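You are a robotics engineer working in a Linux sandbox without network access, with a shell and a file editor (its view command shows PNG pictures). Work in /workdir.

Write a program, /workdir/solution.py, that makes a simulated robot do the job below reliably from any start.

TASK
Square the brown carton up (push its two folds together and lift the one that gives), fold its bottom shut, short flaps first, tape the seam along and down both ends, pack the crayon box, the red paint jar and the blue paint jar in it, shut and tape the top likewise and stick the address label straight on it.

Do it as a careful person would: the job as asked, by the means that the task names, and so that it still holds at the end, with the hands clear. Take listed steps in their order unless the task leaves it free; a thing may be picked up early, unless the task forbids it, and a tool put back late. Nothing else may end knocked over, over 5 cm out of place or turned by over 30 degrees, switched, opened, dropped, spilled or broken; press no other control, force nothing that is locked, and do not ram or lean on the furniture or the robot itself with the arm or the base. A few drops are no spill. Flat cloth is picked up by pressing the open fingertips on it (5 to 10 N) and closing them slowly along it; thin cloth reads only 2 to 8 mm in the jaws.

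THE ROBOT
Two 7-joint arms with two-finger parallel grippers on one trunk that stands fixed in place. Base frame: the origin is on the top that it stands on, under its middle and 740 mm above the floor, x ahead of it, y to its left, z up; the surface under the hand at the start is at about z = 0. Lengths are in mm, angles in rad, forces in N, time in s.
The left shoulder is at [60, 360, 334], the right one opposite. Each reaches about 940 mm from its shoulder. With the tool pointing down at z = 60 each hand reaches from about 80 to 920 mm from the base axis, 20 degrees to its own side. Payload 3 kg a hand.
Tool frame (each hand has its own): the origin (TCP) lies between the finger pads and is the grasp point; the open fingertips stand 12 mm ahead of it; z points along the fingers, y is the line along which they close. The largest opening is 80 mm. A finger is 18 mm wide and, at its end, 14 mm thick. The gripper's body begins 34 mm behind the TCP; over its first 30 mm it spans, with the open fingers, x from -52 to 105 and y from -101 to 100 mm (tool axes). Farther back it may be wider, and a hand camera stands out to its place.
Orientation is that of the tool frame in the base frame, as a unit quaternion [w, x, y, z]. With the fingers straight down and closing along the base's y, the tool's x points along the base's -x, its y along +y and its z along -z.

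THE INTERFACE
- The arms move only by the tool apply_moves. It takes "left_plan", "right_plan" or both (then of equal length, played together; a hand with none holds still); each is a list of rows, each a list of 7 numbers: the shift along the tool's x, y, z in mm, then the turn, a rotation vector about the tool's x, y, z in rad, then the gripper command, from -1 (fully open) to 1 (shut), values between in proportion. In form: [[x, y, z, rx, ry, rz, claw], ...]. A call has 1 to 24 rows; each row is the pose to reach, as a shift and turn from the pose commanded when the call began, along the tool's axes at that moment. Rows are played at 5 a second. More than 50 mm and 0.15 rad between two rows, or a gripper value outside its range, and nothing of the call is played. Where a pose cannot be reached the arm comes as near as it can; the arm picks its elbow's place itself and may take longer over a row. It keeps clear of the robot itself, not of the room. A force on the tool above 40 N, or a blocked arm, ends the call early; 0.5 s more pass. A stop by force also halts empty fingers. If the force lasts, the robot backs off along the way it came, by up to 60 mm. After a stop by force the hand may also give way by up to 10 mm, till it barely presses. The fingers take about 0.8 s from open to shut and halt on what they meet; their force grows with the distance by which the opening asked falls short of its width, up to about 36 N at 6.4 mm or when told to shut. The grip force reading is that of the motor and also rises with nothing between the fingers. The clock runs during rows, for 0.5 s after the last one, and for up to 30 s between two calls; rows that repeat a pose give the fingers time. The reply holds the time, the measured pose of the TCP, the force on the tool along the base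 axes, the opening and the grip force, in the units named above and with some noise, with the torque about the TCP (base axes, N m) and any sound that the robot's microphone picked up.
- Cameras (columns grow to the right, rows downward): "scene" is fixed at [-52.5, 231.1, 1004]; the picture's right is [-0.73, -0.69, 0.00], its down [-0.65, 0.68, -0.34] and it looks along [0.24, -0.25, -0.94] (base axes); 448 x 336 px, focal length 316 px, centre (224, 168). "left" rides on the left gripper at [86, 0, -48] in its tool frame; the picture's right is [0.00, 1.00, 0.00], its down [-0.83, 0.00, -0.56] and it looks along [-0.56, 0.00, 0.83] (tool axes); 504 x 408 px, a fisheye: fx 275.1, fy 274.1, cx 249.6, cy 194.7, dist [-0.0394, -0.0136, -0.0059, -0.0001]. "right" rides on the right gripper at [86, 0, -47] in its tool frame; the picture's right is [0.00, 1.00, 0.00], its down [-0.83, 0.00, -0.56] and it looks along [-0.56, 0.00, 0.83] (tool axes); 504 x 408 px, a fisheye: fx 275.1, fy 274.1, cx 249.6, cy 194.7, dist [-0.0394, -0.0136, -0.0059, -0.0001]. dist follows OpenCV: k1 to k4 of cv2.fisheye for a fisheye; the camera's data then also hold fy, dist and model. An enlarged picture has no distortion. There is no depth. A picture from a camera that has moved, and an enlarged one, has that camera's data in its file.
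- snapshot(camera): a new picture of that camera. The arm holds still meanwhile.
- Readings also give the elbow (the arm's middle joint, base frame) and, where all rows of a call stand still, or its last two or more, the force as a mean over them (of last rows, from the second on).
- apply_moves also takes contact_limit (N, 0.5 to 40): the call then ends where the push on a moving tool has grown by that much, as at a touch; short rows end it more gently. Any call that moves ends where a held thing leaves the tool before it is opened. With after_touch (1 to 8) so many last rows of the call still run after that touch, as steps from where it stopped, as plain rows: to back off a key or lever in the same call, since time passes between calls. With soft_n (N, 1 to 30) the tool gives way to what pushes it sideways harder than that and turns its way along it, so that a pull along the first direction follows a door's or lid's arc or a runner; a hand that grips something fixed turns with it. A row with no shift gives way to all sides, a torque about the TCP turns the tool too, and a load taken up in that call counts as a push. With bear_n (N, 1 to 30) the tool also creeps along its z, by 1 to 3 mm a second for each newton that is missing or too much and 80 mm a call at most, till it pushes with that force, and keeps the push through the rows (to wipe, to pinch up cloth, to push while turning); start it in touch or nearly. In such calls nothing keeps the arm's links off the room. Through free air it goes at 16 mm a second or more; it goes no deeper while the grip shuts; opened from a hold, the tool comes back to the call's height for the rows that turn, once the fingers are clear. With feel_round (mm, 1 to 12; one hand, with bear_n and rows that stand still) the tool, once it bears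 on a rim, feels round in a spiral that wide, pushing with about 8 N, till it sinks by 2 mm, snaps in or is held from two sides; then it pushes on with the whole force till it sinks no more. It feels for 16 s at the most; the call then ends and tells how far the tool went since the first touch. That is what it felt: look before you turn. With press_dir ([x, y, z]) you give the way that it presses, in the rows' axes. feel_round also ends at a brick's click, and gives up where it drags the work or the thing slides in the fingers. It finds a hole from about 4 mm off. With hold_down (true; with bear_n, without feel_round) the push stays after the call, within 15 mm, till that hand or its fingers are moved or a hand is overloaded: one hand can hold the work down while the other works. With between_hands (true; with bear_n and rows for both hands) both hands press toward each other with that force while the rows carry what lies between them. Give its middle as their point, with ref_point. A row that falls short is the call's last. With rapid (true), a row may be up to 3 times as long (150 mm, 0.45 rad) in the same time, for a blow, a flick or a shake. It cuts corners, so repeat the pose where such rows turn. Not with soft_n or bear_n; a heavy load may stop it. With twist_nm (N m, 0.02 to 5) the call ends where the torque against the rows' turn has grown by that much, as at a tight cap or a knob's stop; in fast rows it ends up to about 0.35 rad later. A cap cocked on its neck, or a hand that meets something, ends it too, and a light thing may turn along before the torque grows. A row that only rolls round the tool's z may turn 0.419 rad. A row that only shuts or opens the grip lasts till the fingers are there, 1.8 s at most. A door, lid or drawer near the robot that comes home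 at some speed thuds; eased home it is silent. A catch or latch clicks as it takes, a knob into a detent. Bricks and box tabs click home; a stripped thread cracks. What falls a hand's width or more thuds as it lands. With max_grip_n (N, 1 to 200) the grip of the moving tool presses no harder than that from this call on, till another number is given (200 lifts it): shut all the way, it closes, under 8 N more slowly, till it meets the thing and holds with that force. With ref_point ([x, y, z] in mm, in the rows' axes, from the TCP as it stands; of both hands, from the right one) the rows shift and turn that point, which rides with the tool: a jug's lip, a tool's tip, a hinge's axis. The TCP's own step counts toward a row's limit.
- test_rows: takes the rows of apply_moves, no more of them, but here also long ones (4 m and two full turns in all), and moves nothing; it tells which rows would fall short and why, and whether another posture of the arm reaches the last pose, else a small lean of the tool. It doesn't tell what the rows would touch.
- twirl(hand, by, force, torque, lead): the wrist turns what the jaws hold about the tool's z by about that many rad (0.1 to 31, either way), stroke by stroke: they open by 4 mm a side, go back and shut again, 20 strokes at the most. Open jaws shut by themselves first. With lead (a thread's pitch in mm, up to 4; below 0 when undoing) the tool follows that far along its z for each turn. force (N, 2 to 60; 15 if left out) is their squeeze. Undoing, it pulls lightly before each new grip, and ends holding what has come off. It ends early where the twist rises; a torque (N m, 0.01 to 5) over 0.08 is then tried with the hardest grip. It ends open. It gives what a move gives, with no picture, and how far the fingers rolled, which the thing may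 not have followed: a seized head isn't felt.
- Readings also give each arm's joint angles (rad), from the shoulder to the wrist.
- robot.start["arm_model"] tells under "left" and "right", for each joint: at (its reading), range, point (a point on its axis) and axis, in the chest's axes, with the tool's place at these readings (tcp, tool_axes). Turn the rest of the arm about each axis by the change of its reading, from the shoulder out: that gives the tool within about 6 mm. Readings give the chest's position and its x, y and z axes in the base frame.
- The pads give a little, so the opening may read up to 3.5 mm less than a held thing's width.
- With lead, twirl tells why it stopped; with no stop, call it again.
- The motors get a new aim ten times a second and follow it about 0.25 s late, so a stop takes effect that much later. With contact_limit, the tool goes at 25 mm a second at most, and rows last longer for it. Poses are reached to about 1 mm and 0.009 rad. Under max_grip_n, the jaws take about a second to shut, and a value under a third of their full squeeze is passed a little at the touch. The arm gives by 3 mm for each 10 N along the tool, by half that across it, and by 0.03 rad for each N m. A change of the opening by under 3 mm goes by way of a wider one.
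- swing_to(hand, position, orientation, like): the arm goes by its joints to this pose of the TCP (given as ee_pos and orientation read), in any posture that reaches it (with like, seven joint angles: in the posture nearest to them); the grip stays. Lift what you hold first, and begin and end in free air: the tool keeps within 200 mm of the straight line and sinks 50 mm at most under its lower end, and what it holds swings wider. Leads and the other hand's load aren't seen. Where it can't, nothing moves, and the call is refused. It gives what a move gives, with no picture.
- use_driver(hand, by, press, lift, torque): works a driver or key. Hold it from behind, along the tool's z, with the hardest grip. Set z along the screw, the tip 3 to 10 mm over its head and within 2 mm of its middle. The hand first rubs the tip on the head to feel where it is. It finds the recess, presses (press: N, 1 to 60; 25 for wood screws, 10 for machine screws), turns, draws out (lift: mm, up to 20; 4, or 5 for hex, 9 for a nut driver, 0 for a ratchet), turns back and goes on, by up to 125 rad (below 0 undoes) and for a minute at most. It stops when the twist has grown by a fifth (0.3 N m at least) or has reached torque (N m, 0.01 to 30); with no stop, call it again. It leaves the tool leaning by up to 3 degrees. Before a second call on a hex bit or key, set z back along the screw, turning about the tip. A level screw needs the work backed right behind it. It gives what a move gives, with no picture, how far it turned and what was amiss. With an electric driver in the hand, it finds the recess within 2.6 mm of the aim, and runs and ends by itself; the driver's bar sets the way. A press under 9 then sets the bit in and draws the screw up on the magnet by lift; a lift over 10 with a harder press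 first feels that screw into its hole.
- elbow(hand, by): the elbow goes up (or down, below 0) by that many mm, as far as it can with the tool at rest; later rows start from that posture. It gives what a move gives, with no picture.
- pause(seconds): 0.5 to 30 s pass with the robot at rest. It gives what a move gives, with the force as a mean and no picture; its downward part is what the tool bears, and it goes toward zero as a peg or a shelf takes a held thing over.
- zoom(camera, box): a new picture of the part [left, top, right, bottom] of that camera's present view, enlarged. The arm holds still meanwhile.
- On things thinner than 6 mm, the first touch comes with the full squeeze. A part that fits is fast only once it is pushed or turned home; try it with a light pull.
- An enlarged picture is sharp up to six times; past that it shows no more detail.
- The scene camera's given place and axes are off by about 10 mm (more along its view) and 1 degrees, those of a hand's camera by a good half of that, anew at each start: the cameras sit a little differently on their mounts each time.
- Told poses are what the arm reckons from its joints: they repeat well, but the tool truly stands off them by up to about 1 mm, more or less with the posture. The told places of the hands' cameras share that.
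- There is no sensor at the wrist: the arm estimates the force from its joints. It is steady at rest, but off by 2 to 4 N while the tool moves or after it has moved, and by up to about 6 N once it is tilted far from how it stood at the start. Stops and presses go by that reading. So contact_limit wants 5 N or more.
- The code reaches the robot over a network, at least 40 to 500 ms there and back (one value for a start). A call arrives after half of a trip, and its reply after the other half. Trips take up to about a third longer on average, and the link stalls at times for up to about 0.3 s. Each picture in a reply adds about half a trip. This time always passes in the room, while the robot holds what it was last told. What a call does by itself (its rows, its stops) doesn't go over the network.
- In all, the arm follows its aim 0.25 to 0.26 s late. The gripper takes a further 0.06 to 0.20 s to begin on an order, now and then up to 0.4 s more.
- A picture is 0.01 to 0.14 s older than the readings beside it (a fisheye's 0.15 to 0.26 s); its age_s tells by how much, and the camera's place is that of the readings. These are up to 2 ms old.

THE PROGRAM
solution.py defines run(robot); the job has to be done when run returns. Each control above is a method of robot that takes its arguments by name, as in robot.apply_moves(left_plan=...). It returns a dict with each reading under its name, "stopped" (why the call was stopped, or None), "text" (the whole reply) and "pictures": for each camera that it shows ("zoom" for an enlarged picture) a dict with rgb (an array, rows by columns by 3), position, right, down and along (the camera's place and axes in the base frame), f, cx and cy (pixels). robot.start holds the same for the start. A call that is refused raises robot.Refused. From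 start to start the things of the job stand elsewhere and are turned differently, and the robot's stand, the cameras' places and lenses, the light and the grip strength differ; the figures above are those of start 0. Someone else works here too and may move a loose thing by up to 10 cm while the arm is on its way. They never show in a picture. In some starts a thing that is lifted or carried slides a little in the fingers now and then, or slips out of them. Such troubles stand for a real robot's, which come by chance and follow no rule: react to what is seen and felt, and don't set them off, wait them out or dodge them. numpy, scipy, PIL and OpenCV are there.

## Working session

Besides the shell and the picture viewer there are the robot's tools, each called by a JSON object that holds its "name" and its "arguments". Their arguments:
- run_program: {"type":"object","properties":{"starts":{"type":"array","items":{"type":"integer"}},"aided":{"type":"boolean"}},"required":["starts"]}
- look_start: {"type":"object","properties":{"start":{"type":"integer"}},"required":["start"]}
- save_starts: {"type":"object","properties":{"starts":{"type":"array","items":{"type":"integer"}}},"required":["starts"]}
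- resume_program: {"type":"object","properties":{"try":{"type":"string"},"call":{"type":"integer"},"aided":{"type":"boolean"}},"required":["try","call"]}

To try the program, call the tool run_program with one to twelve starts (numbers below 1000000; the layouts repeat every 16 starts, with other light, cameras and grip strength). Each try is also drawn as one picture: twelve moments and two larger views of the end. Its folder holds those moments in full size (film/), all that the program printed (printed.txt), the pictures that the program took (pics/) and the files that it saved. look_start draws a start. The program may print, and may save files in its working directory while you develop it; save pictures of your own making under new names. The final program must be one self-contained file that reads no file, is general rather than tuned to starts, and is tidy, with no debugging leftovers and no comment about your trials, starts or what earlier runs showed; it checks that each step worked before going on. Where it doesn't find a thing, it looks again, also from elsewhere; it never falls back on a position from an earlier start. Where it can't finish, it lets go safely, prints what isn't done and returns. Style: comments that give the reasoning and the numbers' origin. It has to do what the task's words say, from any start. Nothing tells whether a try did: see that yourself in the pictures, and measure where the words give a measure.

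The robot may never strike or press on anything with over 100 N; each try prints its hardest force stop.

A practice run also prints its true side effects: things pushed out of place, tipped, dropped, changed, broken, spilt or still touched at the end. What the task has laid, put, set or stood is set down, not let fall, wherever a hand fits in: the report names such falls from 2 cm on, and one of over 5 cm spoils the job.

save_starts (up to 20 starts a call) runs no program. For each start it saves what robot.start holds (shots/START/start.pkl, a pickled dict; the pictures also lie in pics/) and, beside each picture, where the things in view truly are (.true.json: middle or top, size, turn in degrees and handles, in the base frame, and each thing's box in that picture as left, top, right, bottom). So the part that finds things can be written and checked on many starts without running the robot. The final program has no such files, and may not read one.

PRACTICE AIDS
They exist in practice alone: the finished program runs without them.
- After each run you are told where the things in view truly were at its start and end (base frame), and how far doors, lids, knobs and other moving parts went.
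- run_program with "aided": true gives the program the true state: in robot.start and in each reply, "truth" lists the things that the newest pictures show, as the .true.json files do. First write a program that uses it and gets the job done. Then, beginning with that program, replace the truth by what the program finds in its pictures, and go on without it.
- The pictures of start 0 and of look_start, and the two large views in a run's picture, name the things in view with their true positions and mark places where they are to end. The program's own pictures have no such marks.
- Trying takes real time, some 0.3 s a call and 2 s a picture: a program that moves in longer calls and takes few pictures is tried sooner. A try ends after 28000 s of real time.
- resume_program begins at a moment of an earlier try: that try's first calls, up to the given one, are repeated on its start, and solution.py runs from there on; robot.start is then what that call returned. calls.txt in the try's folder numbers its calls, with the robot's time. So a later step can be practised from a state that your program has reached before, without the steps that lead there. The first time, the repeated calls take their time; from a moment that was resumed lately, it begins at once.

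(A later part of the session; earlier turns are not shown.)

```bash
cd /workdir && cat src/f_eyes.py src/g_carton.py
```

```text
# ------------------------------------------------------------------ looking

SEEN = 0.6      # the least support at which a thing counts as found


def down(heading, lean=0.0):
    """Axes of a tool that points down, its camera toward the heading and its back leaning that way."""
    return turn(Z, heading) @ turn(Y, lean) @ axes(-Z, x=X)


class Eyes(Motion):
    """Finds things with the hand cameras. The scene camera is left aside: it is too coarse for
    this work, and the arms hide much from it."""

    def __init__(self, robot):
        super().__init__(robot)
        self.mount = {h: inv(self.arm[h].T) @ View(robot.start["pictures"][h]).told for h in OTHER}
        self.fix = {h: np.eye(4) for h in OTHER}

    def view(self, hand):
        picture = self.robot.snapshot(camera=hand)["pictures"][hand]
        palm = Block((-22, -101, -96), (22, 101, -29), self.arm[hand].T)
        return View(picture, self.fix[hand], self.frame + [arm.as_obstacle() for arm in self.arm.values()] + [palm])

    def look(self, hand, eye, target, turns=range(0, 360, 45)):
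        """A view of a point from a place, the picture's right toward any of `turns` (degrees);
        given as a list, which is empty if the camera can't get there."""
        cameras = [pose(eye, axes(vec(*target) - eye, x=level(a * DEG))) for a in turns]
        try:
            self.travel(hand, *[[T @ inv(self.mount[hand])] for T in cameras], least=15)
        except Failed:
            log("no look", hand, vec(*eye))  #DEV
            return []
        self.rest()     # pictures are older than the readings, so the arm must have come to rest
        return [self.view(hand)]

    def calibrate(self, hand, stations):
        """Learn how the hand's camera sits from views of the table; gives these views."""
        views = [view for eye, target, a in stations for view in self.look(hand, eye, target, [a])]
        if MOCK: return views  #DEV
        middle = np.mean([target for _, target, _ in stations], 0)
        points = grid(pose(middle), np.arange(-250, 300.0), np.arange(-300, 300.0))
        shown = {view: view.sees(points[::5, ::5]).repeat(5, 0).repeat(5, 1) for view in views}
        matches = [(a, b, *table_matches(a, b, points, shown[a], shown[b]))
                   for a, b in itertools.combinations(views, 2)]
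        self.fix[hand], agreeing = mount_error(matches)
        log("calibrated", hand, self.fix[hand][:3, 3], rotvec(self.fix[hand][:3, :3]) / DEG, agreeing, [len(m[2]) for m in matches])  #DEV
        for view in views:
            view.T = view.told @ self.fix[hand]
        return views

    def spot(self, thing, views, reach, spin):
        """Look for a thing within `reach` mm and `spin` degrees of its pose, and update that."""
        spin *= DEG * any(isinstance(shape, Block) for shape in thing.marked)    # round things don't turn
        if MOCK: views = []  #DEV
        T, support = fit(thing, views, [other for other in self.things if other is not thing], reach, spin)
        T, support = dev_spot(self, thing, views, reach, spin, T, support)  #DEV
        if support >= SEEN:
            thing.T = T
        return support >= SEEN

    def search(self, thing, hands, reach=200, spin=90):
        """Look for a thing from one side after another."""
        middle, views = thing.middle(), []
        for bearing, hand in itertools.product((150, 210, 90, 270, 0), hands):
            eye = vec(*middle[:2], 330 + middle[2] / 2) + 130 * level(bearing * DEG)
            eye[0] = np.clip(eye[0], 260, 520)      # where the hands have room
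            if self.arm[OTHER[hand]].as_obstacle().distance(eye) < 200:
                self.park(OTHER[hand])
            new = self.look(hand, eye, middle)
            views = views[-1:] + new
            if new and self.spot(thing, views, reach, spin):
                return
        raise Failed(f"the {thing.name} was not found")

    def find(self, thing, hands=tuple(OTHER)):
        """Update a thing's pose; tells whether the hands could stay where they were for that."""
        views = [self.view(hand) for hand in hands]
        if self.spot(thing, views, 16, 6) or self.spot(thing, views, 130, 45):
            return True
        self.search(thing, hands)
        return False

    def approach(self, thing, paths, **how):
        """Bring one hand or both to the start of their work on a thing. paths(T) gives each hand's
        choice of paths for the thing at T. The thing may be moved while the arms are on their way,
        so it is looked at on arrival. Gives each hand's path, fitted to what was seen."""
        how.setdefault("skip", [thing])
        for _ in range(5):
            planned, choices = thing.T, paths(thing.T)
            if len(choices) == 2:
                chosen = self.travel_both(choices, **how)
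            else:
                chosen = {hand: self.travel(hand, *choices[hand], **how) for hand in choices}
            stayed = self.find(thing, list(chosen))
            off, askew = gap(planned, thing.T)
            if stayed and off < 12 and askew < 5 * DEG:
                return {hand: paths(thing.T)[hand][number] for hand, number in chosen.items()}
        raise Failed(f"the {thing.name} was never where the hands came to it")

    def reach_for(self, thing, hand, paths, **how):
        return self.approach(thing, lambda T: {hand: paths(T)}, **how)[hand]


# ------------------------------------------------------------------ work on the carton
# The places are those at which both arms can do a step within their joints' ranges. At the last
# two the carton stands with its seam (its x) toward the left hand.

SQUARING_PLACE = flat_pose(478, -250, -90 * DEG)
TAPING_PLACE = flat_pose(465, -145, 104 * DEG)
PACKING_PLACE = flat_pose(420, -212, 114 * DEG)
END = {"left": 1, "right": -1}      # each hand's end of the seam


def squaring_grip(angle, squeeze):
    """Both tools, in the flat carton's frame, when it has opened by `angle` degrees and each hand
    aims `squeeze` mm beyond its fold. The short wall that gives turns about its lower crease; from
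    72 degrees on it stays and the other fold rises, or the carton would topple.
    A flat finger would lock the two layers together, so each hand leans and meets its fold with
    the fingertips' edge alone, at the crease's height."""
    wall = np.interp(angle, [0, 40, 80], [0, 40, 72])
    crease = vec(30, 0, 4)
    left = crease + turn(Y, (angle - wall) * DEG) @ vec(-200, 0, 0)
    right = crease + turn(Y, -wall * DEG) @ vec(140, 0, 0)
    inward = unit(right - left) * squeeze
    opened = np.interp(angle, [8, 30], [0, 1])      # then the tips lie outside and under the creases
    left_lean = np.interp(angle, [40, 80], [10, 24])
    right_lean = np.interp(angle, [8, 40, 80, 140], [18, 0, 0, 48])
    return {"left": placed(down(np.pi, left_lean * DEG), (-9, 0, TIP), left + inward + opened * vec(-3, 0, -1)),
            "right": placed(down(np.pi, -right_lean * DEG), (9, 0, TIP), right - inward + opened * vec(3, 0, -4))}


def flap_paths(hand, kind, first, last):
    """Ways for a fingertip to push a flap from one angle to another (degrees), from the middle of
    the walls. Fingers cling to card, so the tip rolls on the flap at a fixed distance from the
    crease. Short flaps are pushed with one finger of the open hand, which can reach into the
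    carton; long ones with the shut hand, leaning toward its own end to leave room for the other."""
    way, long = np.sign(last - first), kind == "long"
    radius, roll = ((60, 6) if way > 0 else (52, 0)) if long else ((48, 20) if way > 0 else (52, 20))
    crease = pose(R=turn(Z, (1 - END[hand] + long) * np.pi / 2)) @ pose(HINGE[kind])
    paths = []
    for camera in (1, -1):
        R = turn(Y, roll * DEG) @ turn(X, long * 21 * DEG) @ axes(-Z, x=camera * Y)
        R = R if long else turn(Z, -camera * 15 * DEG) @ R
        inner = -np.sign(R[0, 1])
        corners = np.array([(x, inner * y, TIP) for x in (-9, 9) for y in ((-14, 14) if long else (40, 54))]) @ R.T
        flank = R @ vec(0, 0.32 * inner * (way if long else way > 0), -1)    # a finger's back tapers
        flank /= norm(flank[::2])
        path, before, r = [], None, radius
        for a in np.linspace(first, last, 1 + round(abs(last - first) / 8)) * DEG:
            along, facing = vec(-np.sin(a), 0, np.cos(a)), way * vec(np.cos(a), 0, np.sin(a))
            corner = corners[np.argmin(corners @ facing)]
            if flank @ facing > 0:      # the tip lies on the flap, else the flap's edge on the finger
                r += 0 if before is None else along @ (corner - before)
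                touch = r * along
            else:
                touch = FLAP * along - (FLAP - r) * flank
            p, before = touch + 2 * facing - corner, corner
            p[1] = -20 * long - corners[:, 1].mean()
            path.append(crease @ pose(p, R))
        paths.append(path)
    return paths


class CartonWork(Eyes):
    """Squares the carton, turns it and folds its flaps."""

    def __init__(self, robot):
        super().__init__(robot)
        self.carton = Carton(quarters=1, walls=2)       # flat, x toward the fold that gives

    def crowding(self, poses, shapes=None):
        """By how much the carton at these poses comes closer than 15 mm to the other things."""
        points = [p for shape in shapes or self.carton.marked for p, _ in shape.edges(12)]
        others = [thing for thing in self.things if thing is not self.carton] + self.frame[:3]
        return sum(max(0, 15 - min(other.distance(at(T, points)).min() for other in others)) for T in poses)

    # -------------------------------------------------------------- squaring

    def draw_out(self):
        """Slide the flat carton to where both hands reach its folds, under two pressed fingertips."""
        def lane(T):
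            goals = [moved(SQUARING_PLACE, Y * d) for d in (0, 15, -15, 30, -30, 45)]
            lanes = [[T, moved(G, X * part * (T[0, 3] - G[0, 3])), G] for G in goals for part in (0, 0.3, 0.6, 0.85)]
            return min(lanes, key=lambda way: self.crowding(densify(way, 20, 0.1)))

        def paths(T):
            presses = [pose((-110, y, 9 + TIP), down(a * DEG)) for y, a in ((45, 90), (60, 135), (60, 45))]
            return [[moved(T @ P, Z * 110)] + [moved(W @ P, Z * 10) for W in lane(T)] for P in presses]

        for _ in range(4):
            self.grip("left", 80)
            path = self.reach_for(self.carton, "left", paths, fingers=False)
            goal = lane(self.carton.T)[-1]
            off, askew = gap(self.carton.T, goal)
            if off < 20 and askew < 5 * DEG:
                return
            self.move("left", path[1])
            if self.touch("left", -Z * 22):
                self.follow(left=[self.arm["left"].aim], dwell=4, bear_n=10)
                sunk = Z * (self.arm["left"].aim - path[1])[2, 3]
                self.follow(left=[moved(T, sunk) for T in path[2:]], speed=90, spin=0.4, bear_n=10)
                self.carton.T = goal
            self.shift("left", Z * 110)
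        raise Failed("the flat carton would not slide to the place for squaring")

    def open_carton(self, left_lift, right_lift):
        """Push the folds together and lift the one that gives; tells whether the carton opened.
        The lifts (mm) vary where the fingertips meet the folds."""
        def apart(T, hand, mm, up):
            return moved(T @ squaring_grip(2, -mm)[hand], Z * up)

        def paths(T):
            return {h: [[apart(T, h, 8, 110), apart(T, h, 8, 2)]
                        + [T @ squaring_grip(a, 0)[h] for a in (40, 80, 110, 132)]] for h in OTHER}

        def lead(*stages, speed=50):
            steps = [s for a, b in zip(stages, stages[1:]) for s in np.linspace(a, b, 4)[1:]]
            return self.follow(speed=speed, **{h: [moved(T @ squaring_grip(*s)[h], Z * lift[h]) for s in steps]
                                               for h in OTHER})

        for hand in OTHER:
            self.grip(hand, 50)
        self.approach(self.carton, paths, fingers=False, least=-5)
        T, lift = self.carton.T, {"left": left_lift, "right": right_lift}
        # The edges must meet the creases within a millimetre, so each hand feels for the table.
        self.move_both(left=[apart(T, "left", 8, 4)], right=[apart(T, "right", 8, 1.5)], speed=70)
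        for hand, arm in self.arm.items():
            if not self.touch(hand, -Z * 12, speed=5):
                raise Failed("the table was not felt beside the carton")
            lift[hand] += np.clip(at(arm.T, [(9, 0, TIP), (-9, 0, TIP)])[:, 2].min(), -2, 2)
            log("table", hand, at(arm.T, [(9, 0, TIP), (-9, 0, TIP)])[:, 2].min(), arm.force)  #DEV
        lead((2, -8), (2, -8), (2, -3), speed=20)
        for arm in self.arm.values():
            arm.aim = moved(arm.aim, Z * (arm.T - arm.aim)[2, 3])
        stopped = lead((2, -3), (2, 12))
        log("edges", at(inv(T) @ self.arm["left"].T, (-9, 0, TIP)), at(inv(T) @ self.arm["right"].T, (9, 0, TIP)), self.arm["left"].force - self.arm["right"].force)  #DEV
        stopped = stopped or lead((2, 12), (8, 12), (14, 10), (20, 8), (28, 6))
        # Opened by 28 degrees the folds are 330 mm apart; lifted as one plank they stay 340.
        span = norm(at(self.arm["left"].T, (-9, 0, TIP)) - at(self.arm["right"].T, (9, 0, TIP)))
        log("span", span, self.arm["left"].force - self.arm["right"].force)  #DEV
        if MOCK: span = 330  #DEV
        if stopped or not 326 < span < 335:
            self.follow(right=[apart(T, "right", 4, 2)], left=[apart(T, "left", 4, 2)], speed=40)
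            self.move_both(**{h: [apart(T, h, 12, 4), apart(T, h, 12, 110)] for h in OTHER})
            return False
        # The creases spring back by about 55 degrees, less when held for a while; they stop at 135.
        stopped = lead((28, 6), (40, 6), (60, 3), (80, 2), (110, 2), (130, 2))
        self.rest(20)
        if stopped or lead((130, 2), (120, 0), (100, -1), (84, -2)):
            raise Failed("the carton stuck while it was squared")
        self.move_both(left=[moved(self.arm["left"].aim, T[:3, :3] @ d) for d in ((-6, 0, -22), (-45, 0, 0))],
                       right=[moved(self.arm["right"].aim, T[:3, :3] @ d) for d in ((50, 0, 0), (80, 0, 20))], speed=40)
        self.carton.T = T @ flat_pose(-55, 0, np.pi)
        self.carton.reshape(quarters=-1, walls=77)      # the short flaps will press it wholly square
        return True

    def square(self):
        for lifts in ((-0.2, 0), (0.3, 0.5), (-0.2, -0.8), (-0.6, 0.8), (0.6, 0), (0, 1.5)):
            self.draw_out()
            if self.open_carton(*lifts):
                return
        raise Failed("the carton would not open")

    # -------------------------------------------------------------- carrying and turning

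    def lifting_paths(self, T, goal, rolled_height=None, leans=(35, 22)):
        """Ways for the hands to press the end walls between their open fingers and take the carton
        from T to the goal; given the height of its middle afterward, with a quarter turn about the
        seam. The hands then begin leaning against that turn and end leaning with it."""
        A = T @ pose(Z * self.carton.height)
        if rolled_height is None:
            B, lifted = goal @ pose(Z * self.carton.height), self.carton.height + 8
            holds = [(lean, 0, vec(0, 0, 10)) for lean in leans]
        else:
            B, lifted = goal @ pose(Z * rolled_height, turn(X, np.pi / 2)), 152     # flap tips swing at 140
            # Off the walls' middle, where the hands would else come too near the table.
            spot = {ON_FLAPS: vec(0, 0, 20), HALF_WIDE: vec(0, 0, 0), SHUT: vec(0, 15, 15)}[rolled_height]
            holds = [(45, back, spot) for back in (38, 46, 55)]
        way = [between(A, B, s) for s in np.linspace(0, 1, 7)]
        way = [A] + [moved(K, Z * (lifted - K[2, 3])) for K in way] + [B]

        def path(end, lean, back, spot):
            R = turn(X, -back * DEG) @ down((1 - end) * np.pi / 2, lean * DEG)
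            wall = pose(end * HALF_LONG * X, turn(Y, (self.carton.shape["walls"] - 90) * DEG))
            off, near, pressing, freed = (wall @ placed(R, (-9, 0, TIP), spot + end * d * X)
                                          for d in (45, 9, -4.5, 4))    # 4.5 mm too deep: about 10 N
            return [A @ off, A @ near] + [K @ pressing for K in way] + [B @ freed, B @ off]

        return {hand: [path(END[hand], *hold) for hold in holds] for hand in OTHER}

    def carry(self, goal, rolled_height=None):
        for hand in OTHER:
            self.grip(hand, 60)
        paths = self.approach(self.carton, lambda T: self.lifting_paths(T, goal, rolled_height))

        def lead(part, **how):
            self.move_both(**{hand: paths[hand][part] for hand in OTHER}, **how)
            return (self.arm["left"].force - self.arm["right"].force) @ self.carton.T[:3, 0] / 2

        idle = lead(slice(1, 2))
        squeeze = lead(slice(2, 3), speed=25) - idle
        log("squeeze", squeeze)  #DEV
        if squeeze < 3 and not MOCK:  #DEV
            raise Failed("the hands did not get hold of the carton")  #DEV
        lead(slice(3, -3), speed=90, spin=0.5)
        lead(slice(-3, None), speed=55)
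        self.carton.T = goal

    def best_place(self, places, shapes, carries):
        """The first of the places at which these shapes are clear of the other things and the
        carries(place) leave the arms 6 mm to spare; else the one that comes nearest to that."""
        rated = []
        for place in places:
            spare = 6 - self.crowding([place], shapes)
            for carry, hand in itertools.product(carries(place), OTHER):
                if spare > max((r[0] for r in rated), default=-99):
                    ways = self.choices(hand, self.lifting_paths(*carry)[hand], -99, skip=[self.carton], other=False)
                    spare = min(spare, ways[0].margin if ways else -99)
            rated.append((spare, place))
            log("place", place[:2, 3], yaw_of(place) / DEG, spare)  #DEV
            if spare == 6:
                break
        return max(rated, key=lambda r: r[0])[1]

    def bring_to_taping(self, rolled_height=None):
        """If the walls are still askew, the long ones will swing by 0.6 of that when they come square."""
        ahead = flat_pose(0, 0, 0.6 * (90 - self.carton.shape["walls"]) * DEG)
        places = [moved(TAPING_PLACE, vec(x, y, 0)) @ ahead for x, y in ((0, 0), (12, 0), (12, -15), (25, -10), (25, -30))]
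        self.carry(self.best_place(places, Carton().marked, lambda T: [(self.carton.T, T, rolled_height)]),
                   rolled_height)
        self.carton.reshape(quarters=0)

    def turn_over(self):
        """Two quarter turns, to a place with room for the spread flaps."""
        def rolls(place):
            halfway = between(self.carton.T, place, 0.9)
            return [(self.carton.T, halfway, HALF_WIDE), (halfway, place, SHUT)]

        places = [moved(PACKING_PLACE, vec(x, y, 0)) for y in (0, -30, -60, -90) for x in (0, 30)]
        first, second = rolls(self.best_place(places, Carton(lower=90, short=-130, long=-100).marked, rolls))
        self.carry(*first[1:])
        self.carton.reshape(quarters=-1, short=0, long=0, lower=90)
        self.carry(*second[1:])
        self.carton.reshape(quarters=0)

    # -------------------------------------------------------------- flaps

    def fold(self, kind, last, stays, hold=0, **limit):
        """Push both flaps of a kind to the angle `last` and hold them there for some seconds, after
        which they spring back to about `stays`. Tells whether they went all the way."""
        way = np.sign(last - self.carton.shape[kind])
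        first = self.carton.shape[kind] - 14 * way

        def paths(T):
            C = T @ pose(Z * self.carton.height)
            return {h: [[moved(C @ path[0], Z * 80)] + [C @ P for P in path]
                        for path in flap_paths(h, kind, first, last)] for h in OTHER}

        for hand in OTHER:
            self.grip(hand, 0 if kind == "long" else 80)
        chosen = self.approach(self.carton, paths)
        self.move_both(**{h: chosen[h][:2] for h in OTHER}, speed=80)
        stopped = self.follow(**{h: chosen[h][2:] for h in OTHER}, speed=50, **limit)
        log("fold", kind, last, stopped, self.arm["left"].force, self.arm["right"].force); dev_state(self)  #DEV
        if hold and not stopped:
            self.rest(hold)
        # Back along the same arc till the flaps have let go of the fingers, then up.
        angles = np.linspace(first, last, len(chosen["left"]) - 1)
        here = np.argmin([gap(P, self.arm["left"].T)[0] for P in chosen["left"][1:]])
        free = 0 if stopped else np.abs(angles - (stays - 35 * way)).argmin()
        self.move_both(**{h: chosen[h][1:][free:here + 1][::-1] + [moved(chosen[h][1 + free], Z * 80)]
                          for h in OTHER}, speed=90)
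        if not stopped:
            self.carton.reshape(walls=90, **{kind: stays})
        return not stopped

    def spread_flaps(self):
        """Fold the top flaps outward: upright, they would keep the hand from reaching the floor."""
        if not (self.fold("short", -152, -80) and self.fold("long", -118, -51)):
            raise Failed("the top flaps would not fold outward")

    def shut_flaps(self, depth, hold):
        """The short flaps are creased far into the carton, so that they spring back to level and
        no further; if one stands any higher, the long flaps catch on its edge."""
        for _ in range(3):
            self.fold("short", depth, 90, hold, contact_limit=25)
            if self.fold("long", 94, 47, 12, contact_limit=18):
                return
            self.carton.reshape(short=75, long=max(self.carton.shape["long"], -20))
            depth, hold = min(depth + 6, 164), 25
        raise Failed("the long flaps catch on the short ones")
```

```bash
cd /workdir && cat src/h_tape.py src/i_job.py
```

```text
# ------------------------------------------------------------------ taping

GUN_GRIP = pose((-42, -19, 31), turn(Y, -30 * DEG) @ axes(-Z, x=X))     # next to the gun's centre of mass
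GUN_BALLS = np.array([(x, -19, 29, 18) for x in (-140, -110, -80)]
                     + [(*(vec(37, 8, 28) + 30 * level(k * np.pi / 3)), 34) for k in range(6)]
                     + [(105, -30, 28, 28), (137, -45, 15, 19), (137, -45, 40, 19)])
HANDLE = 22.0       # its width in the jaws

# The roller's way: along the seam and above the top (mm), and how far the gun's nose points down
# (degrees). Tape sticks only where the roller, 11 mm in radius, presses with some 6 N, so the way
# runs as far inside the carton as the arm gives at that force: 6.5 mm on the walls, 3.5 on the
# top. It rounds the corners in the air, where the roller would catch. The gun turns as it goes, so
# that only the roller touches; turned back at the end, its blade meets the wall and cuts.
TO_NEAR_WALL = [(-170, -30, 50), (-120, -43, 50)]
NEAR_WALL = [(-108, -43, 50), (-108, -3, 50), (-110, 7, 50), (-106, 13, 55), (-99, 13, 72)]
TOP_BEGIN = [(-95, 8, 76), (-68, 8, 85), (-40, 8, 88)]
TOP_REST = [(0, 7, 120), (60, 6, 130), (98, 6, 130), (110, 8, 130), (118, 6, 142), (120, -8, 155)]
FAR_WALL = [(108, -8, 155), (108, -50, 155)]
CUT = [(109, -50, 140), (110, -50, 134), (112, -50, 130), (113, -50, 127), (114, -50, 124)]
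AWAY = [(135, -43, 130), (170, -18, 140), (170, 60, 130)]


def carried(balls, grip):
    """Spheres of a thing's frame, in the frame of the tool that holds it at `grip`."""
    return np.column_stack([at(inv(grip), balls[:, :3]), balls[:, 3]])


def closing_path(camera):
    """From the middle of the top: the open hand comes down astride the two long flaps, which stand
    half open, and shuts as it sinks, so that each finger stays 60 mm from its flap's crease."""
    R = turn(Y, 15 * DEG) @ axes(-Z, x=camera * X)
    path = []
    for a in vec(45, 55, 65, 75, 85, 90) * DEG:
        inward, up = 60 * np.sin(a) - 4 * np.cos(a), 60 * np.cos(a) + 4 * np.sin(a) - 2
        path.append((placed(R, (9 * camera, 0, TIP), (60, 0, up)), 2 * (70 - inward)))
    first, (last, shut) = path[0][0], path[-1]
    return [(moved(first, Z * 90), 80), (first, 80)] + path + [(moved(last, -Z * 6), shut)]


class TapeWork(CartonWork):
    """Tapes the carton's upper seam: the right hand leads the gun, the left holds the carton."""

    def __init__(self, robot):
        super().__init__(robot)
        self.gun, self.gun_home = tape_gun(), None

    def top(self, T=None):
        return (self.carton.T if T is None else T) @ pose(Z * (self.carton.height + SHUT))

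    @staticmethod
    def gun_paths(T):
        """The gun lies so close to the arm's foot that the hand has to come in from farther out."""
        G = T @ GUN_GRIP
        return [[moved(G, d), moved(G, Z * 45), G] for d in ((60, -60, 100), (100, -30, 100), (30, -100, 100))]

    def take_gun(self):
        self.grip("right", 46)
        path = self.reach_for(self.gun, "right", self.gun_paths, least=-5, fingers=False)
        if self.gun_home is None:
            self.gun_home = self.gun.T
        self.move("right", *path[1:], speed=70)
        self.take("right", self.gun, HANDLE, carried(GUN_BALLS, GUN_GRIP))
        dev_held(self, "right")  #DEV
        self.move("right", *path[1::-1], speed=70)

    def put_gun(self, place):
        paths = self.gun_paths(moved(place, Z * 1.5))       # the gun sags by that much in the grip
        path = paths[self.travel("right", *paths, least=-5, fingers=False, load=NO_LOAD)]
        self.move("right", *path[1:], speed=50)
        self.let_go("right", 46, place)
        self.move("right", *path[1::-1])
        self.find(self.gun, ["right"])

    def lay_tape(self):
        """Lay one strip with the gun in hand; tells whether it was heard to unroll and cut properly."""
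        arm, roller = self.arm["right"], at(inv(GUN_GRIP), ROLLER)

        def poses(way, offset=(0, 0, 0)):
            return [self.top() @ placed(turn(Y, a * DEG) @ axes(Y, x=X), ROLLER, vec(s, 0, z) + offset) @ GUN_GRIP
                    for s, z, a in way]

        def press(way, inward, depth):
            """Begin a way, and give the offset to it at which the arm gives by `depth`."""
            offset = np.zeros(3)
            for _ in range(5):
                self.move("right", *poses(way[:1], offset), speed=30)
                missing = depth - (at(arm.aim, roller) - at(arm.T, roller)) @ self.carton.T[:3, :3] @ inward
                log("press", way[0], offset, missing, arm.force @ self.carton.T[:3, :3], arm.width)  #DEV
                if MOCK: return offset  #DEV
                if abs(missing) < 1.2:
                    return offset
                offset = offset + inward * np.clip(missing, -4, 4)
            raise Failed("the roller did not meet the carton")

        def roll(way, offset):
            self.heard = []
            self.move("right", *poses(way, offset), speed=40)
            log("rolled", way[-1], at(inv(self.top()) @ arm.T, roller), arm.force @ self.carton.T[:3, :3], self.heard)  #DEV
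            return "rip" in self.heard and "snap" not in self.heard

        first, second = TO_NEAR_WALL + NEAR_WALL + TOP_BEGIN, TOP_REST + FAR_WALL + CUT + AWAY
        beside = {"skip": [self.carton], "other": False}
        self.grip("left", 80)
        self.travel("right", poses(first + second), **beside)
        closing = self.reach_for(self.carton, "left", lambda T: [[(self.top(T) @ P, w) for P, w in closing_path(c)]
                                                                 for c in (1, -1)],
                                 extra=[self.swept("right", poses(first))], **beside)
        dev_held(self, "right")  #DEV
        self.move("left", *closing[:2], speed=90)
        self.move("left", *closing[2:], speed=40)
        log("holding", self.arm["left"].force)  #DEV
        self.move("right", *poses(TO_NEAR_WALL), speed=100)
        sound = [roll(NEAR_WALL, press(NEAR_WALL, X, 6.5))]
        offset = press(TOP_BEGIN, -Z, 3.5)
        sound.append(roll(TOP_BEGIN, offset))
        # This much tape holds the flaps, so the left hand can clear the seam and hold the top's edge.
        edge = self.top() @ placed(down(-np.pi / 2, 36 * DEG), (9, 0, TIP), (10, -65, 0))
        self.move("left", moved(self.arm["left"].aim, Z * 30), (moved(edge, Z * 30), 70))
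        self.travel("left", [moved(edge, Z * 30), edge], extra=[self.swept("right", poses(second))], **beside)
        self.move("left", moved(edge, -Z * 4), speed=30)
        log("holding", self.arm["left"].force)  #DEV
        sound.append(roll(TOP_REST, offset))
        offset = press(FAR_WALL, -X, 6.5)
        sound.append(roll(FAR_WALL, offset))
        self.heard = []
        for P in poses(CUT, offset):
            if "snap" not in self.heard:
                self.move("right", P, speed=30)
        sound.append("snap" in self.heard)
        self.move("right", *poses(AWAY), speed=70)
        self.shift("left", Z * 60 - self.carton.T[:3, 1] * 40)
        dev_held(self, "right")  #DEV
        return all(sound)

    def tape_shows(self):
        """Whether orange tape is seen all along the seam and 40 mm down both ends: each hand looks
        at its own end, and compares the middle of the seam with the bare card to both sides."""
        across = vec(-48, -42, -12, 0, 12, 42, 48)
        shares = []
        for hand, end in END.items():
            wall = self.top() @ pose(end * HALF_LONG * X, turn(Y, np.pi / 2))
            for view in self.look(hand, at(self.top(), (end * 230, 30, 190)), at(self.top(), (end * 70, 0, 0))):
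                dev_dump(f'tape{_CALLS[0]}', (view, self.top(), end))  #DEV
                for points in (grid(wall, np.arange(8, 41, 4), across), grid(self.top(), end * np.arange(0, 97, 4), across)):
                    tint = view.colour(points, view.logarithms()) @ ORANGE
                    step = tint[2:5].mean(0) - np.median(tint[[0, 1, 5, 6]])
                    shares.append(np.mean(step > 0.5))
                    log("tape", hand, step.round(1).tolist())  #DEV
        if MOCK: return True  #DEV
        return len(shares) == 4 and min(shares) > 0.8

    def tape(self, gun_place=None):
        """Tape the seam, with a second strip if need be, and put the gun at a place or back home.
        Glare can hide tape from the camera, so a strip that sounded right is trusted as well."""
        for _ in range(2):
            self.park("left")
            self.take_gun()
            sounded = self.lay_tape()
            self.put_gun(self.gun_home if gun_place is None else gun_place)
            self.carton.reshape(long=90)
            if self.tape_shows() or sounded:
                return
        raise Failed("the tape did not stick all along the seam")


# ------------------------------------------------------------------ packing, the label, and the whole job

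# Where the cameras first look from, at what, and how they are turned. The views overlap and are
# turned differently, as calibrate needs.
STATIONS = {"left": [((380, 230, 360), (300, 150, 0), 90), ((330, 120, 420), (380, -40, 0), 200),
                     ((280, 20, 380), (240, 0, 0), 150), ((295, 210, 345), (150, 140, 0), 60)],
            "right": [((300, -250, 400), (180, -260, 0), 90), ((320, -430, 420), (380, -330, 0), 20),
                      ((330, -560, 380), (200, -500, 0), 120), ((380, -600, 380), (330, -560, 0), 170)]}
LEAFLET_ASIDE = flat_pose(510, -820, -90 * DEG)     # the table is bare at its far right
GUN_ASIDE = flat_pose(250, -550, 10 * DEG)          # within easy reach, out of the carton's way
FLOOR = 8.0                                         # of the carton: two layers of card

# How an item is held and stowed. The hand is too long for the carton, so it goes in rolled toward
# one end and leaning over one side, and stands the item on its lower edge. The short flaps will
# sweep through both ends of the carton: the low box may lie there, the jars must keep to the middle.
#   width, height: the item's; pinch: where the fingertips come, in the item's frame;
#   turns: how the hand may stand to it; slot: its middle's pose in the carton just before it is let go.
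Stowage = collections.namedtuple("Stowage", "width height pinch turns slot")
BOX_STOWAGE = Stowage(52, 22, (0, 30, 9), (0, 180), pose((-32, 5, 36), turn(Y, 22 * DEG) @ turn(X, 10 * DEG)))
JAR_STOWAGES = [Stowage(48, 40, (0, 3, 23), range(0, 360, 45),
                        pose((12, 29 * side, 39.5), turn(Z, (90 - 61 * side) * DEG) @ turn(Y, -12 * side * DEG)))
                for side in (1, -1)]

LABEL_BALLS = np.array([(x, y, -2, 12) for x in (-35, 0, 35) for y in (-22, 0, 22)], float)
PINCH = -33.0       # the fingertips' x on the label: the less of its glue they touch, the better


def label_grip(pitch, swing, x=PINCH, z=0.0):
    """The tool in the label's frame: one finger above, one below. The wrist can't point level, so
    the fingers point down by `pitch` degrees; `swing` turns them about their closing line."""
    return placed(turn(Y, pitch * DEG) @ turn(Z, swing * DEG) @ axes(X, x=Y), (0, 0, TIP), (x, 0, z))


class Job(TapeWork):

    def __init__(self, robot):
        super().__init__(robot)
        self.leaflet, self.board, self.label = leaflet(), goods_board(), label()
        self.feeder = Thing("label feeder", [], [FEEDER])
        self.items = dict(zip([crayon_box(), jar("red paint jar", RED), jar("blue paint jar", BLUE)],
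                              [BOX_STOWAGE] + JAR_STOWAGES))
        self.leaflet_home = None

    def survey(self):
        """Calibrate both hand cameras and find everything, each thing in its part of the table.
        Till then the arms stay above the height of whatever may stand there."""
        known = self.room
        self.room = known + [Block((430, -450, 0), (722, 110, 275)), Block((-100, -700, 0), (722, 400, 130))]
        self.follow(**{h: [moved(arm.aim, Z * max(0, 350 - arm.aim[2, 3]))] for h, arm in self.arm.items()})
        views = {hand: self.calibrate(hand, STATIONS[hand]) for hand in ("right", "left")}

        def locate(thing, hands, x, y, z, yaw, reach, spin):
            thing.T = flat_pose(x, y, yaw * DEG, z)
            if not self.spot(thing, [view for hand in hands for view in views[hand]], reach, spin):
                self.search(thing, hands, reach + 60, min(spin + 30, 90))
            self.things.append(thing)

        locate(self.leaflet, ["right", "left"], 510, -165, 0, -90, 150, 30)
        locate(self.carton, ["right", "left"], 150, -200, 0, -90, 180, 50)
        locate(self.gun, ["right"], 170, -540, 0, 10, 160, 60)
        locate(self.label, ["left"], 30, 160, 75, 0, 110, 50)
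        for item in self.items:
            locate(item, ["left"], 310, 120, BOARD_TOP, 0, 230, 90)
        locate(self.board, ["left"], *np.mean([item.T[:2, 3] for item in self.items], 0), 0, 0, 80, 90)
        self.feeder.T = self.label.T
        self.things.append(self.feeder)
        self.room = known
        self.park("left")

    # -------------------------------------------------------------- the leaflet

    def move_leaflet(self, goal):
        """Pinch the leaflet's upper edge and carry it just above the table. The hand first stops in
        front of that edge, from where its camera sees the face."""
        def way_in(camera):
            edge, R = LEAFLET_FACE @ pose((0, 1, 293)), turn(Y, -35 * camera * DEG) @ axes(-Z, x=camera * X)
            return [edge @ pose(R=turn(X, a * DEG) @ R) @ pose(-Z * d) for a, d in ((45, 110), (12, 45), (0, 0))]

        def paths(T):
            return [[T @ P for P in way_in(c)] + [goal @ P for P in way_in(c)[::-1]] for c in (1, -1)]

        for _ in range(3):
            self.grip("right", 50)
            path = self.reach_for(self.leaflet, "right", paths, least=-8)
            if self.leaflet_home is None:
                self.leaflet_home = self.leaflet.T
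            self.move("right", *path[1:3], speed=90)
            self.take("right", self.leaflet, 3.5)
            self.move("right", moved(path[2], Z * 4), moved(path[3], Z * 4), path[3])
            self.let_go("right", 50, goal)
            self.move("right", *path[4:])
            self.find(self.leaflet, ["right"])
            off, askew = gap(self.leaflet.T, goal)
            if off < 25 and askew < 12 * DEG:
                return
        raise Failed("the leaflet did not stay where it was put")

    def clear_place(self):
        """Take the carton toward the robot, off the leaflet's place."""
        home = leaflet()
        home.T = self.leaflet_home
        self.things.append(home)
        places = [min((flat_pose(x, y, a * DEG) for x in range(340, 229, -10)), key=lambda T: self.crowding([T]))
                  for y in (-130, -160, -100, -190, -70) for a in (100, 115)]
        places = [T for T in places if home.distance(at(T @ inv(self.carton.T), self.carton.edges(12)[0])).min() > 10]
        self.things.remove(home)
        self.carry(self.best_place(places, self.carton.marked, lambda T: [(self.carton.T, T)]))

    # -------------------------------------------------------------- packing

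    def is_packed(self, item):
        return (np.abs(at(inv(self.carton.T), item.T[:3, 3])[:2]) < (HALF_LONG - 20, HALF_WIDE - 20)).all()

    def pack(self, item):
        how = self.items[item]
        grip = placed(turn(X, 22 * DEG) @ axes(-Z, x=Y), (0, 0, TIP), how.pinch)
        balls = np.array([(0, y, 26, 26) for y in (-how.pinch[1], how.pinch[1])], float)

        def stowing(T):
            end = T @ how.slot @ pose(-Z * how.height / 2) @ grip
            return [[moved(end, Z * 150), moved(end, Z * 60), end]]

        def picking(T):
            grips = [T @ pose(R=turn(Z, a * DEG)) @ grip for a in how.turns]
            return [[moved(G, Z * 90), G, moved(G, Z * 70)] + stowing(self.carton.T)[0] for G in grips]

        for _ in range(6):
            self.grip("left", 72)
            path = self.reach_for(item, "left", picking, skip=[item, self.board, self.carton], least=-3)
            try:
                self.move("left", *path[:2], speed=80)
                self.take("left", item, how.width, carried(balls, grip))
                self.move("left", path[2], speed=100)
                self.move("left", moved(between(path[2], path[3], 0.4), Z * 0.6 * (path[3] - path[2])[2, 3]), path[3])
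                self.find(self.carton, ["left"])
                dev_held(self, "left")  #DEV
                above, inside, end = stowing(self.carton.T)[0]
                self.move("left", above, inside)
                self.touch("left", -Z * 66, speed=20)
            except Slipped:
                self.recover("left")
            else:
                resting = self.carton.T @ how.slot
                self.let_go("left", how.width + 8, flat_pose(*resting[:2, 3], yaw_of(resting), FLOOR))
                self.move("left", above, speed=100)
                self.find(item, ["left"])
            log("item at", at(inv(self.carton.T), item.T[:3, 3]))  #DEV
            if self.is_packed(item):
                self.things.remove(item)
                return
        raise Failed(f"the {item.name} would not stay in the fingers")

    def recover(self, hand):
        """Find what has slipped from a hand, somewhere below it."""
        arm = self.arm[hand]
        thing, T = arm.held, arm.T @ inv(arm.held_at)
        self.let_go(hand, 80, flat_pose(*T[:2, 3], yaw_of(T), BOARD_TOP / 2))
        self.rest(2)
        self.find(thing, [hand])

    # -------------------------------------------------------------- the label

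    def stick_label(self):
        """Peel the label off its feeder and stick it on the near long flap, along the seam."""
        peel = ((-75, 60), (-55, 0), (PINCH, 0), (-31, 15), (-22, 40), (-5, 70), (20, 110))
        # Its free end is set on the carton first; then it is bent down as the hand sinks.
        lay = ((-10, 95), (-10, 62), (-20, 50), (-25.5, 40), (-29, 30), (-30.5, 24))
        withdraw = ((-39, 30), (-65, 34), (-105, 70))
        holds = list(itertools.product((38, 44), (25, 10, -10)))

        def place(T):
            return self.top(T) @ flat_pose(0, HALF_WIDE / 2, np.pi)

        def finger(x, z, y=0):
            return place(self.carton.T) @ placed(down(0, 25 * DEG), (9, 0, TIP), (x, y, z))

        for hand in OTHER:
            self.grip(hand, 24)
        self.park("right")
        path = self.reach_for(self.label, "left", lambda T: [[T @ label_grip(*hold, *p) for p in peel] for hold in holds],
                              skip=[self.label, self.feeder])
        swing = min(holds, key=lambda hold: gap(self.label.T @ label_grip(*hold), path[2])[1])[1]
        self.move("left", *path[:3], speed=50)
        self.take("left", self.label, 0.3, carried(LABEL_BALLS, label_grip(0, swing)))
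        self.move("left", *path[3:], speed=40)
        dev_held(self, "left")  #DEV

        def laying(steps):
            return [place(self.carton.T) @ label_grip(45, swing, *p) for p in steps]

        self.travel("left", laying(((-60, 130),) + lay), load=NO_LOAD, least=-5, fingers=False)
        self.reach_for(self.carton, "right", lambda T: [[finger(110, 90), finger(30, 30), finger(30, 0)]])
        self.move("left", *laying(lay[:1]))
        dev_held(self, "left")  #DEV
        self.move("left", *laying(lay[1:]), speed=30)
        self.move("right", finger(30, 30), finger(30, 6), speed=80)
        self.move("right", finger(30, -3), speed=20)
        self.let_go("left", 12, place(self.carton.T))
        self.things.remove(self.label)
        self.move("left", *laying(withdraw[:2]), speed=20)
        self.move("left", *laying(withdraw[2:]))
        self.move("right", finger(30, 15))
        self.park("left")
        for x in (38, 12, -14, -40):
            self.move("right", *[finger(x, z, y) for y in (-8, 8) for z in (8, 2, -3, 8)], speed=50)
        self.move("right", finger(50, 80))
        if not self.spot(self.label, [self.view("right")], 30, 20):
            raise Failed("the label is not seen on the carton")
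        log("label", gap(self.label.T, place(self.carton.T)))  #DEV
        if gap(self.label.T, place(self.carton.T))[1] > 6 * DEG:
            raise Failed("the label sticks askew")

    # -------------------------------------------------------------- the order of the work

    def steps(self):
        steps = [("finding the things", self.survey),
                 ("making room", lambda: self.move_leaflet(LEAFLET_ASIDE)),
                 ("squaring the carton", self.square),
                 ("standing it bottom up", lambda: self.bring_to_taping(ON_FLAPS)),
                 ("folding the bottom shut", lambda: self.shut_flaps(156, 3)),
                 ("taping the bottom", lambda: self.tape(GUN_ASIDE)),
                 ("turning the carton over", self.turn_over),
                 ("spreading the top flaps", self.spread_flaps),
                 ("parking", lambda: self.park("right"))]
        steps += [(f"packing the {item.name}", lambda item=item: self.pack(item)) for item in self.items]
        return steps + [("folding the top shut", lambda: self.shut_flaps(160, 15)),
                        ("bringing it to the taping place", self.bring_to_taping),
                        ("taping the top", self.tape),
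                        ("sticking on the label", self.stick_label),
                        ("clearing the leaflet's place", self.clear_place),
                        ("parking", lambda: self.park("left")),
                        ("putting the leaflet back", lambda: self.move_leaflet(self.leaflet_home))]
```

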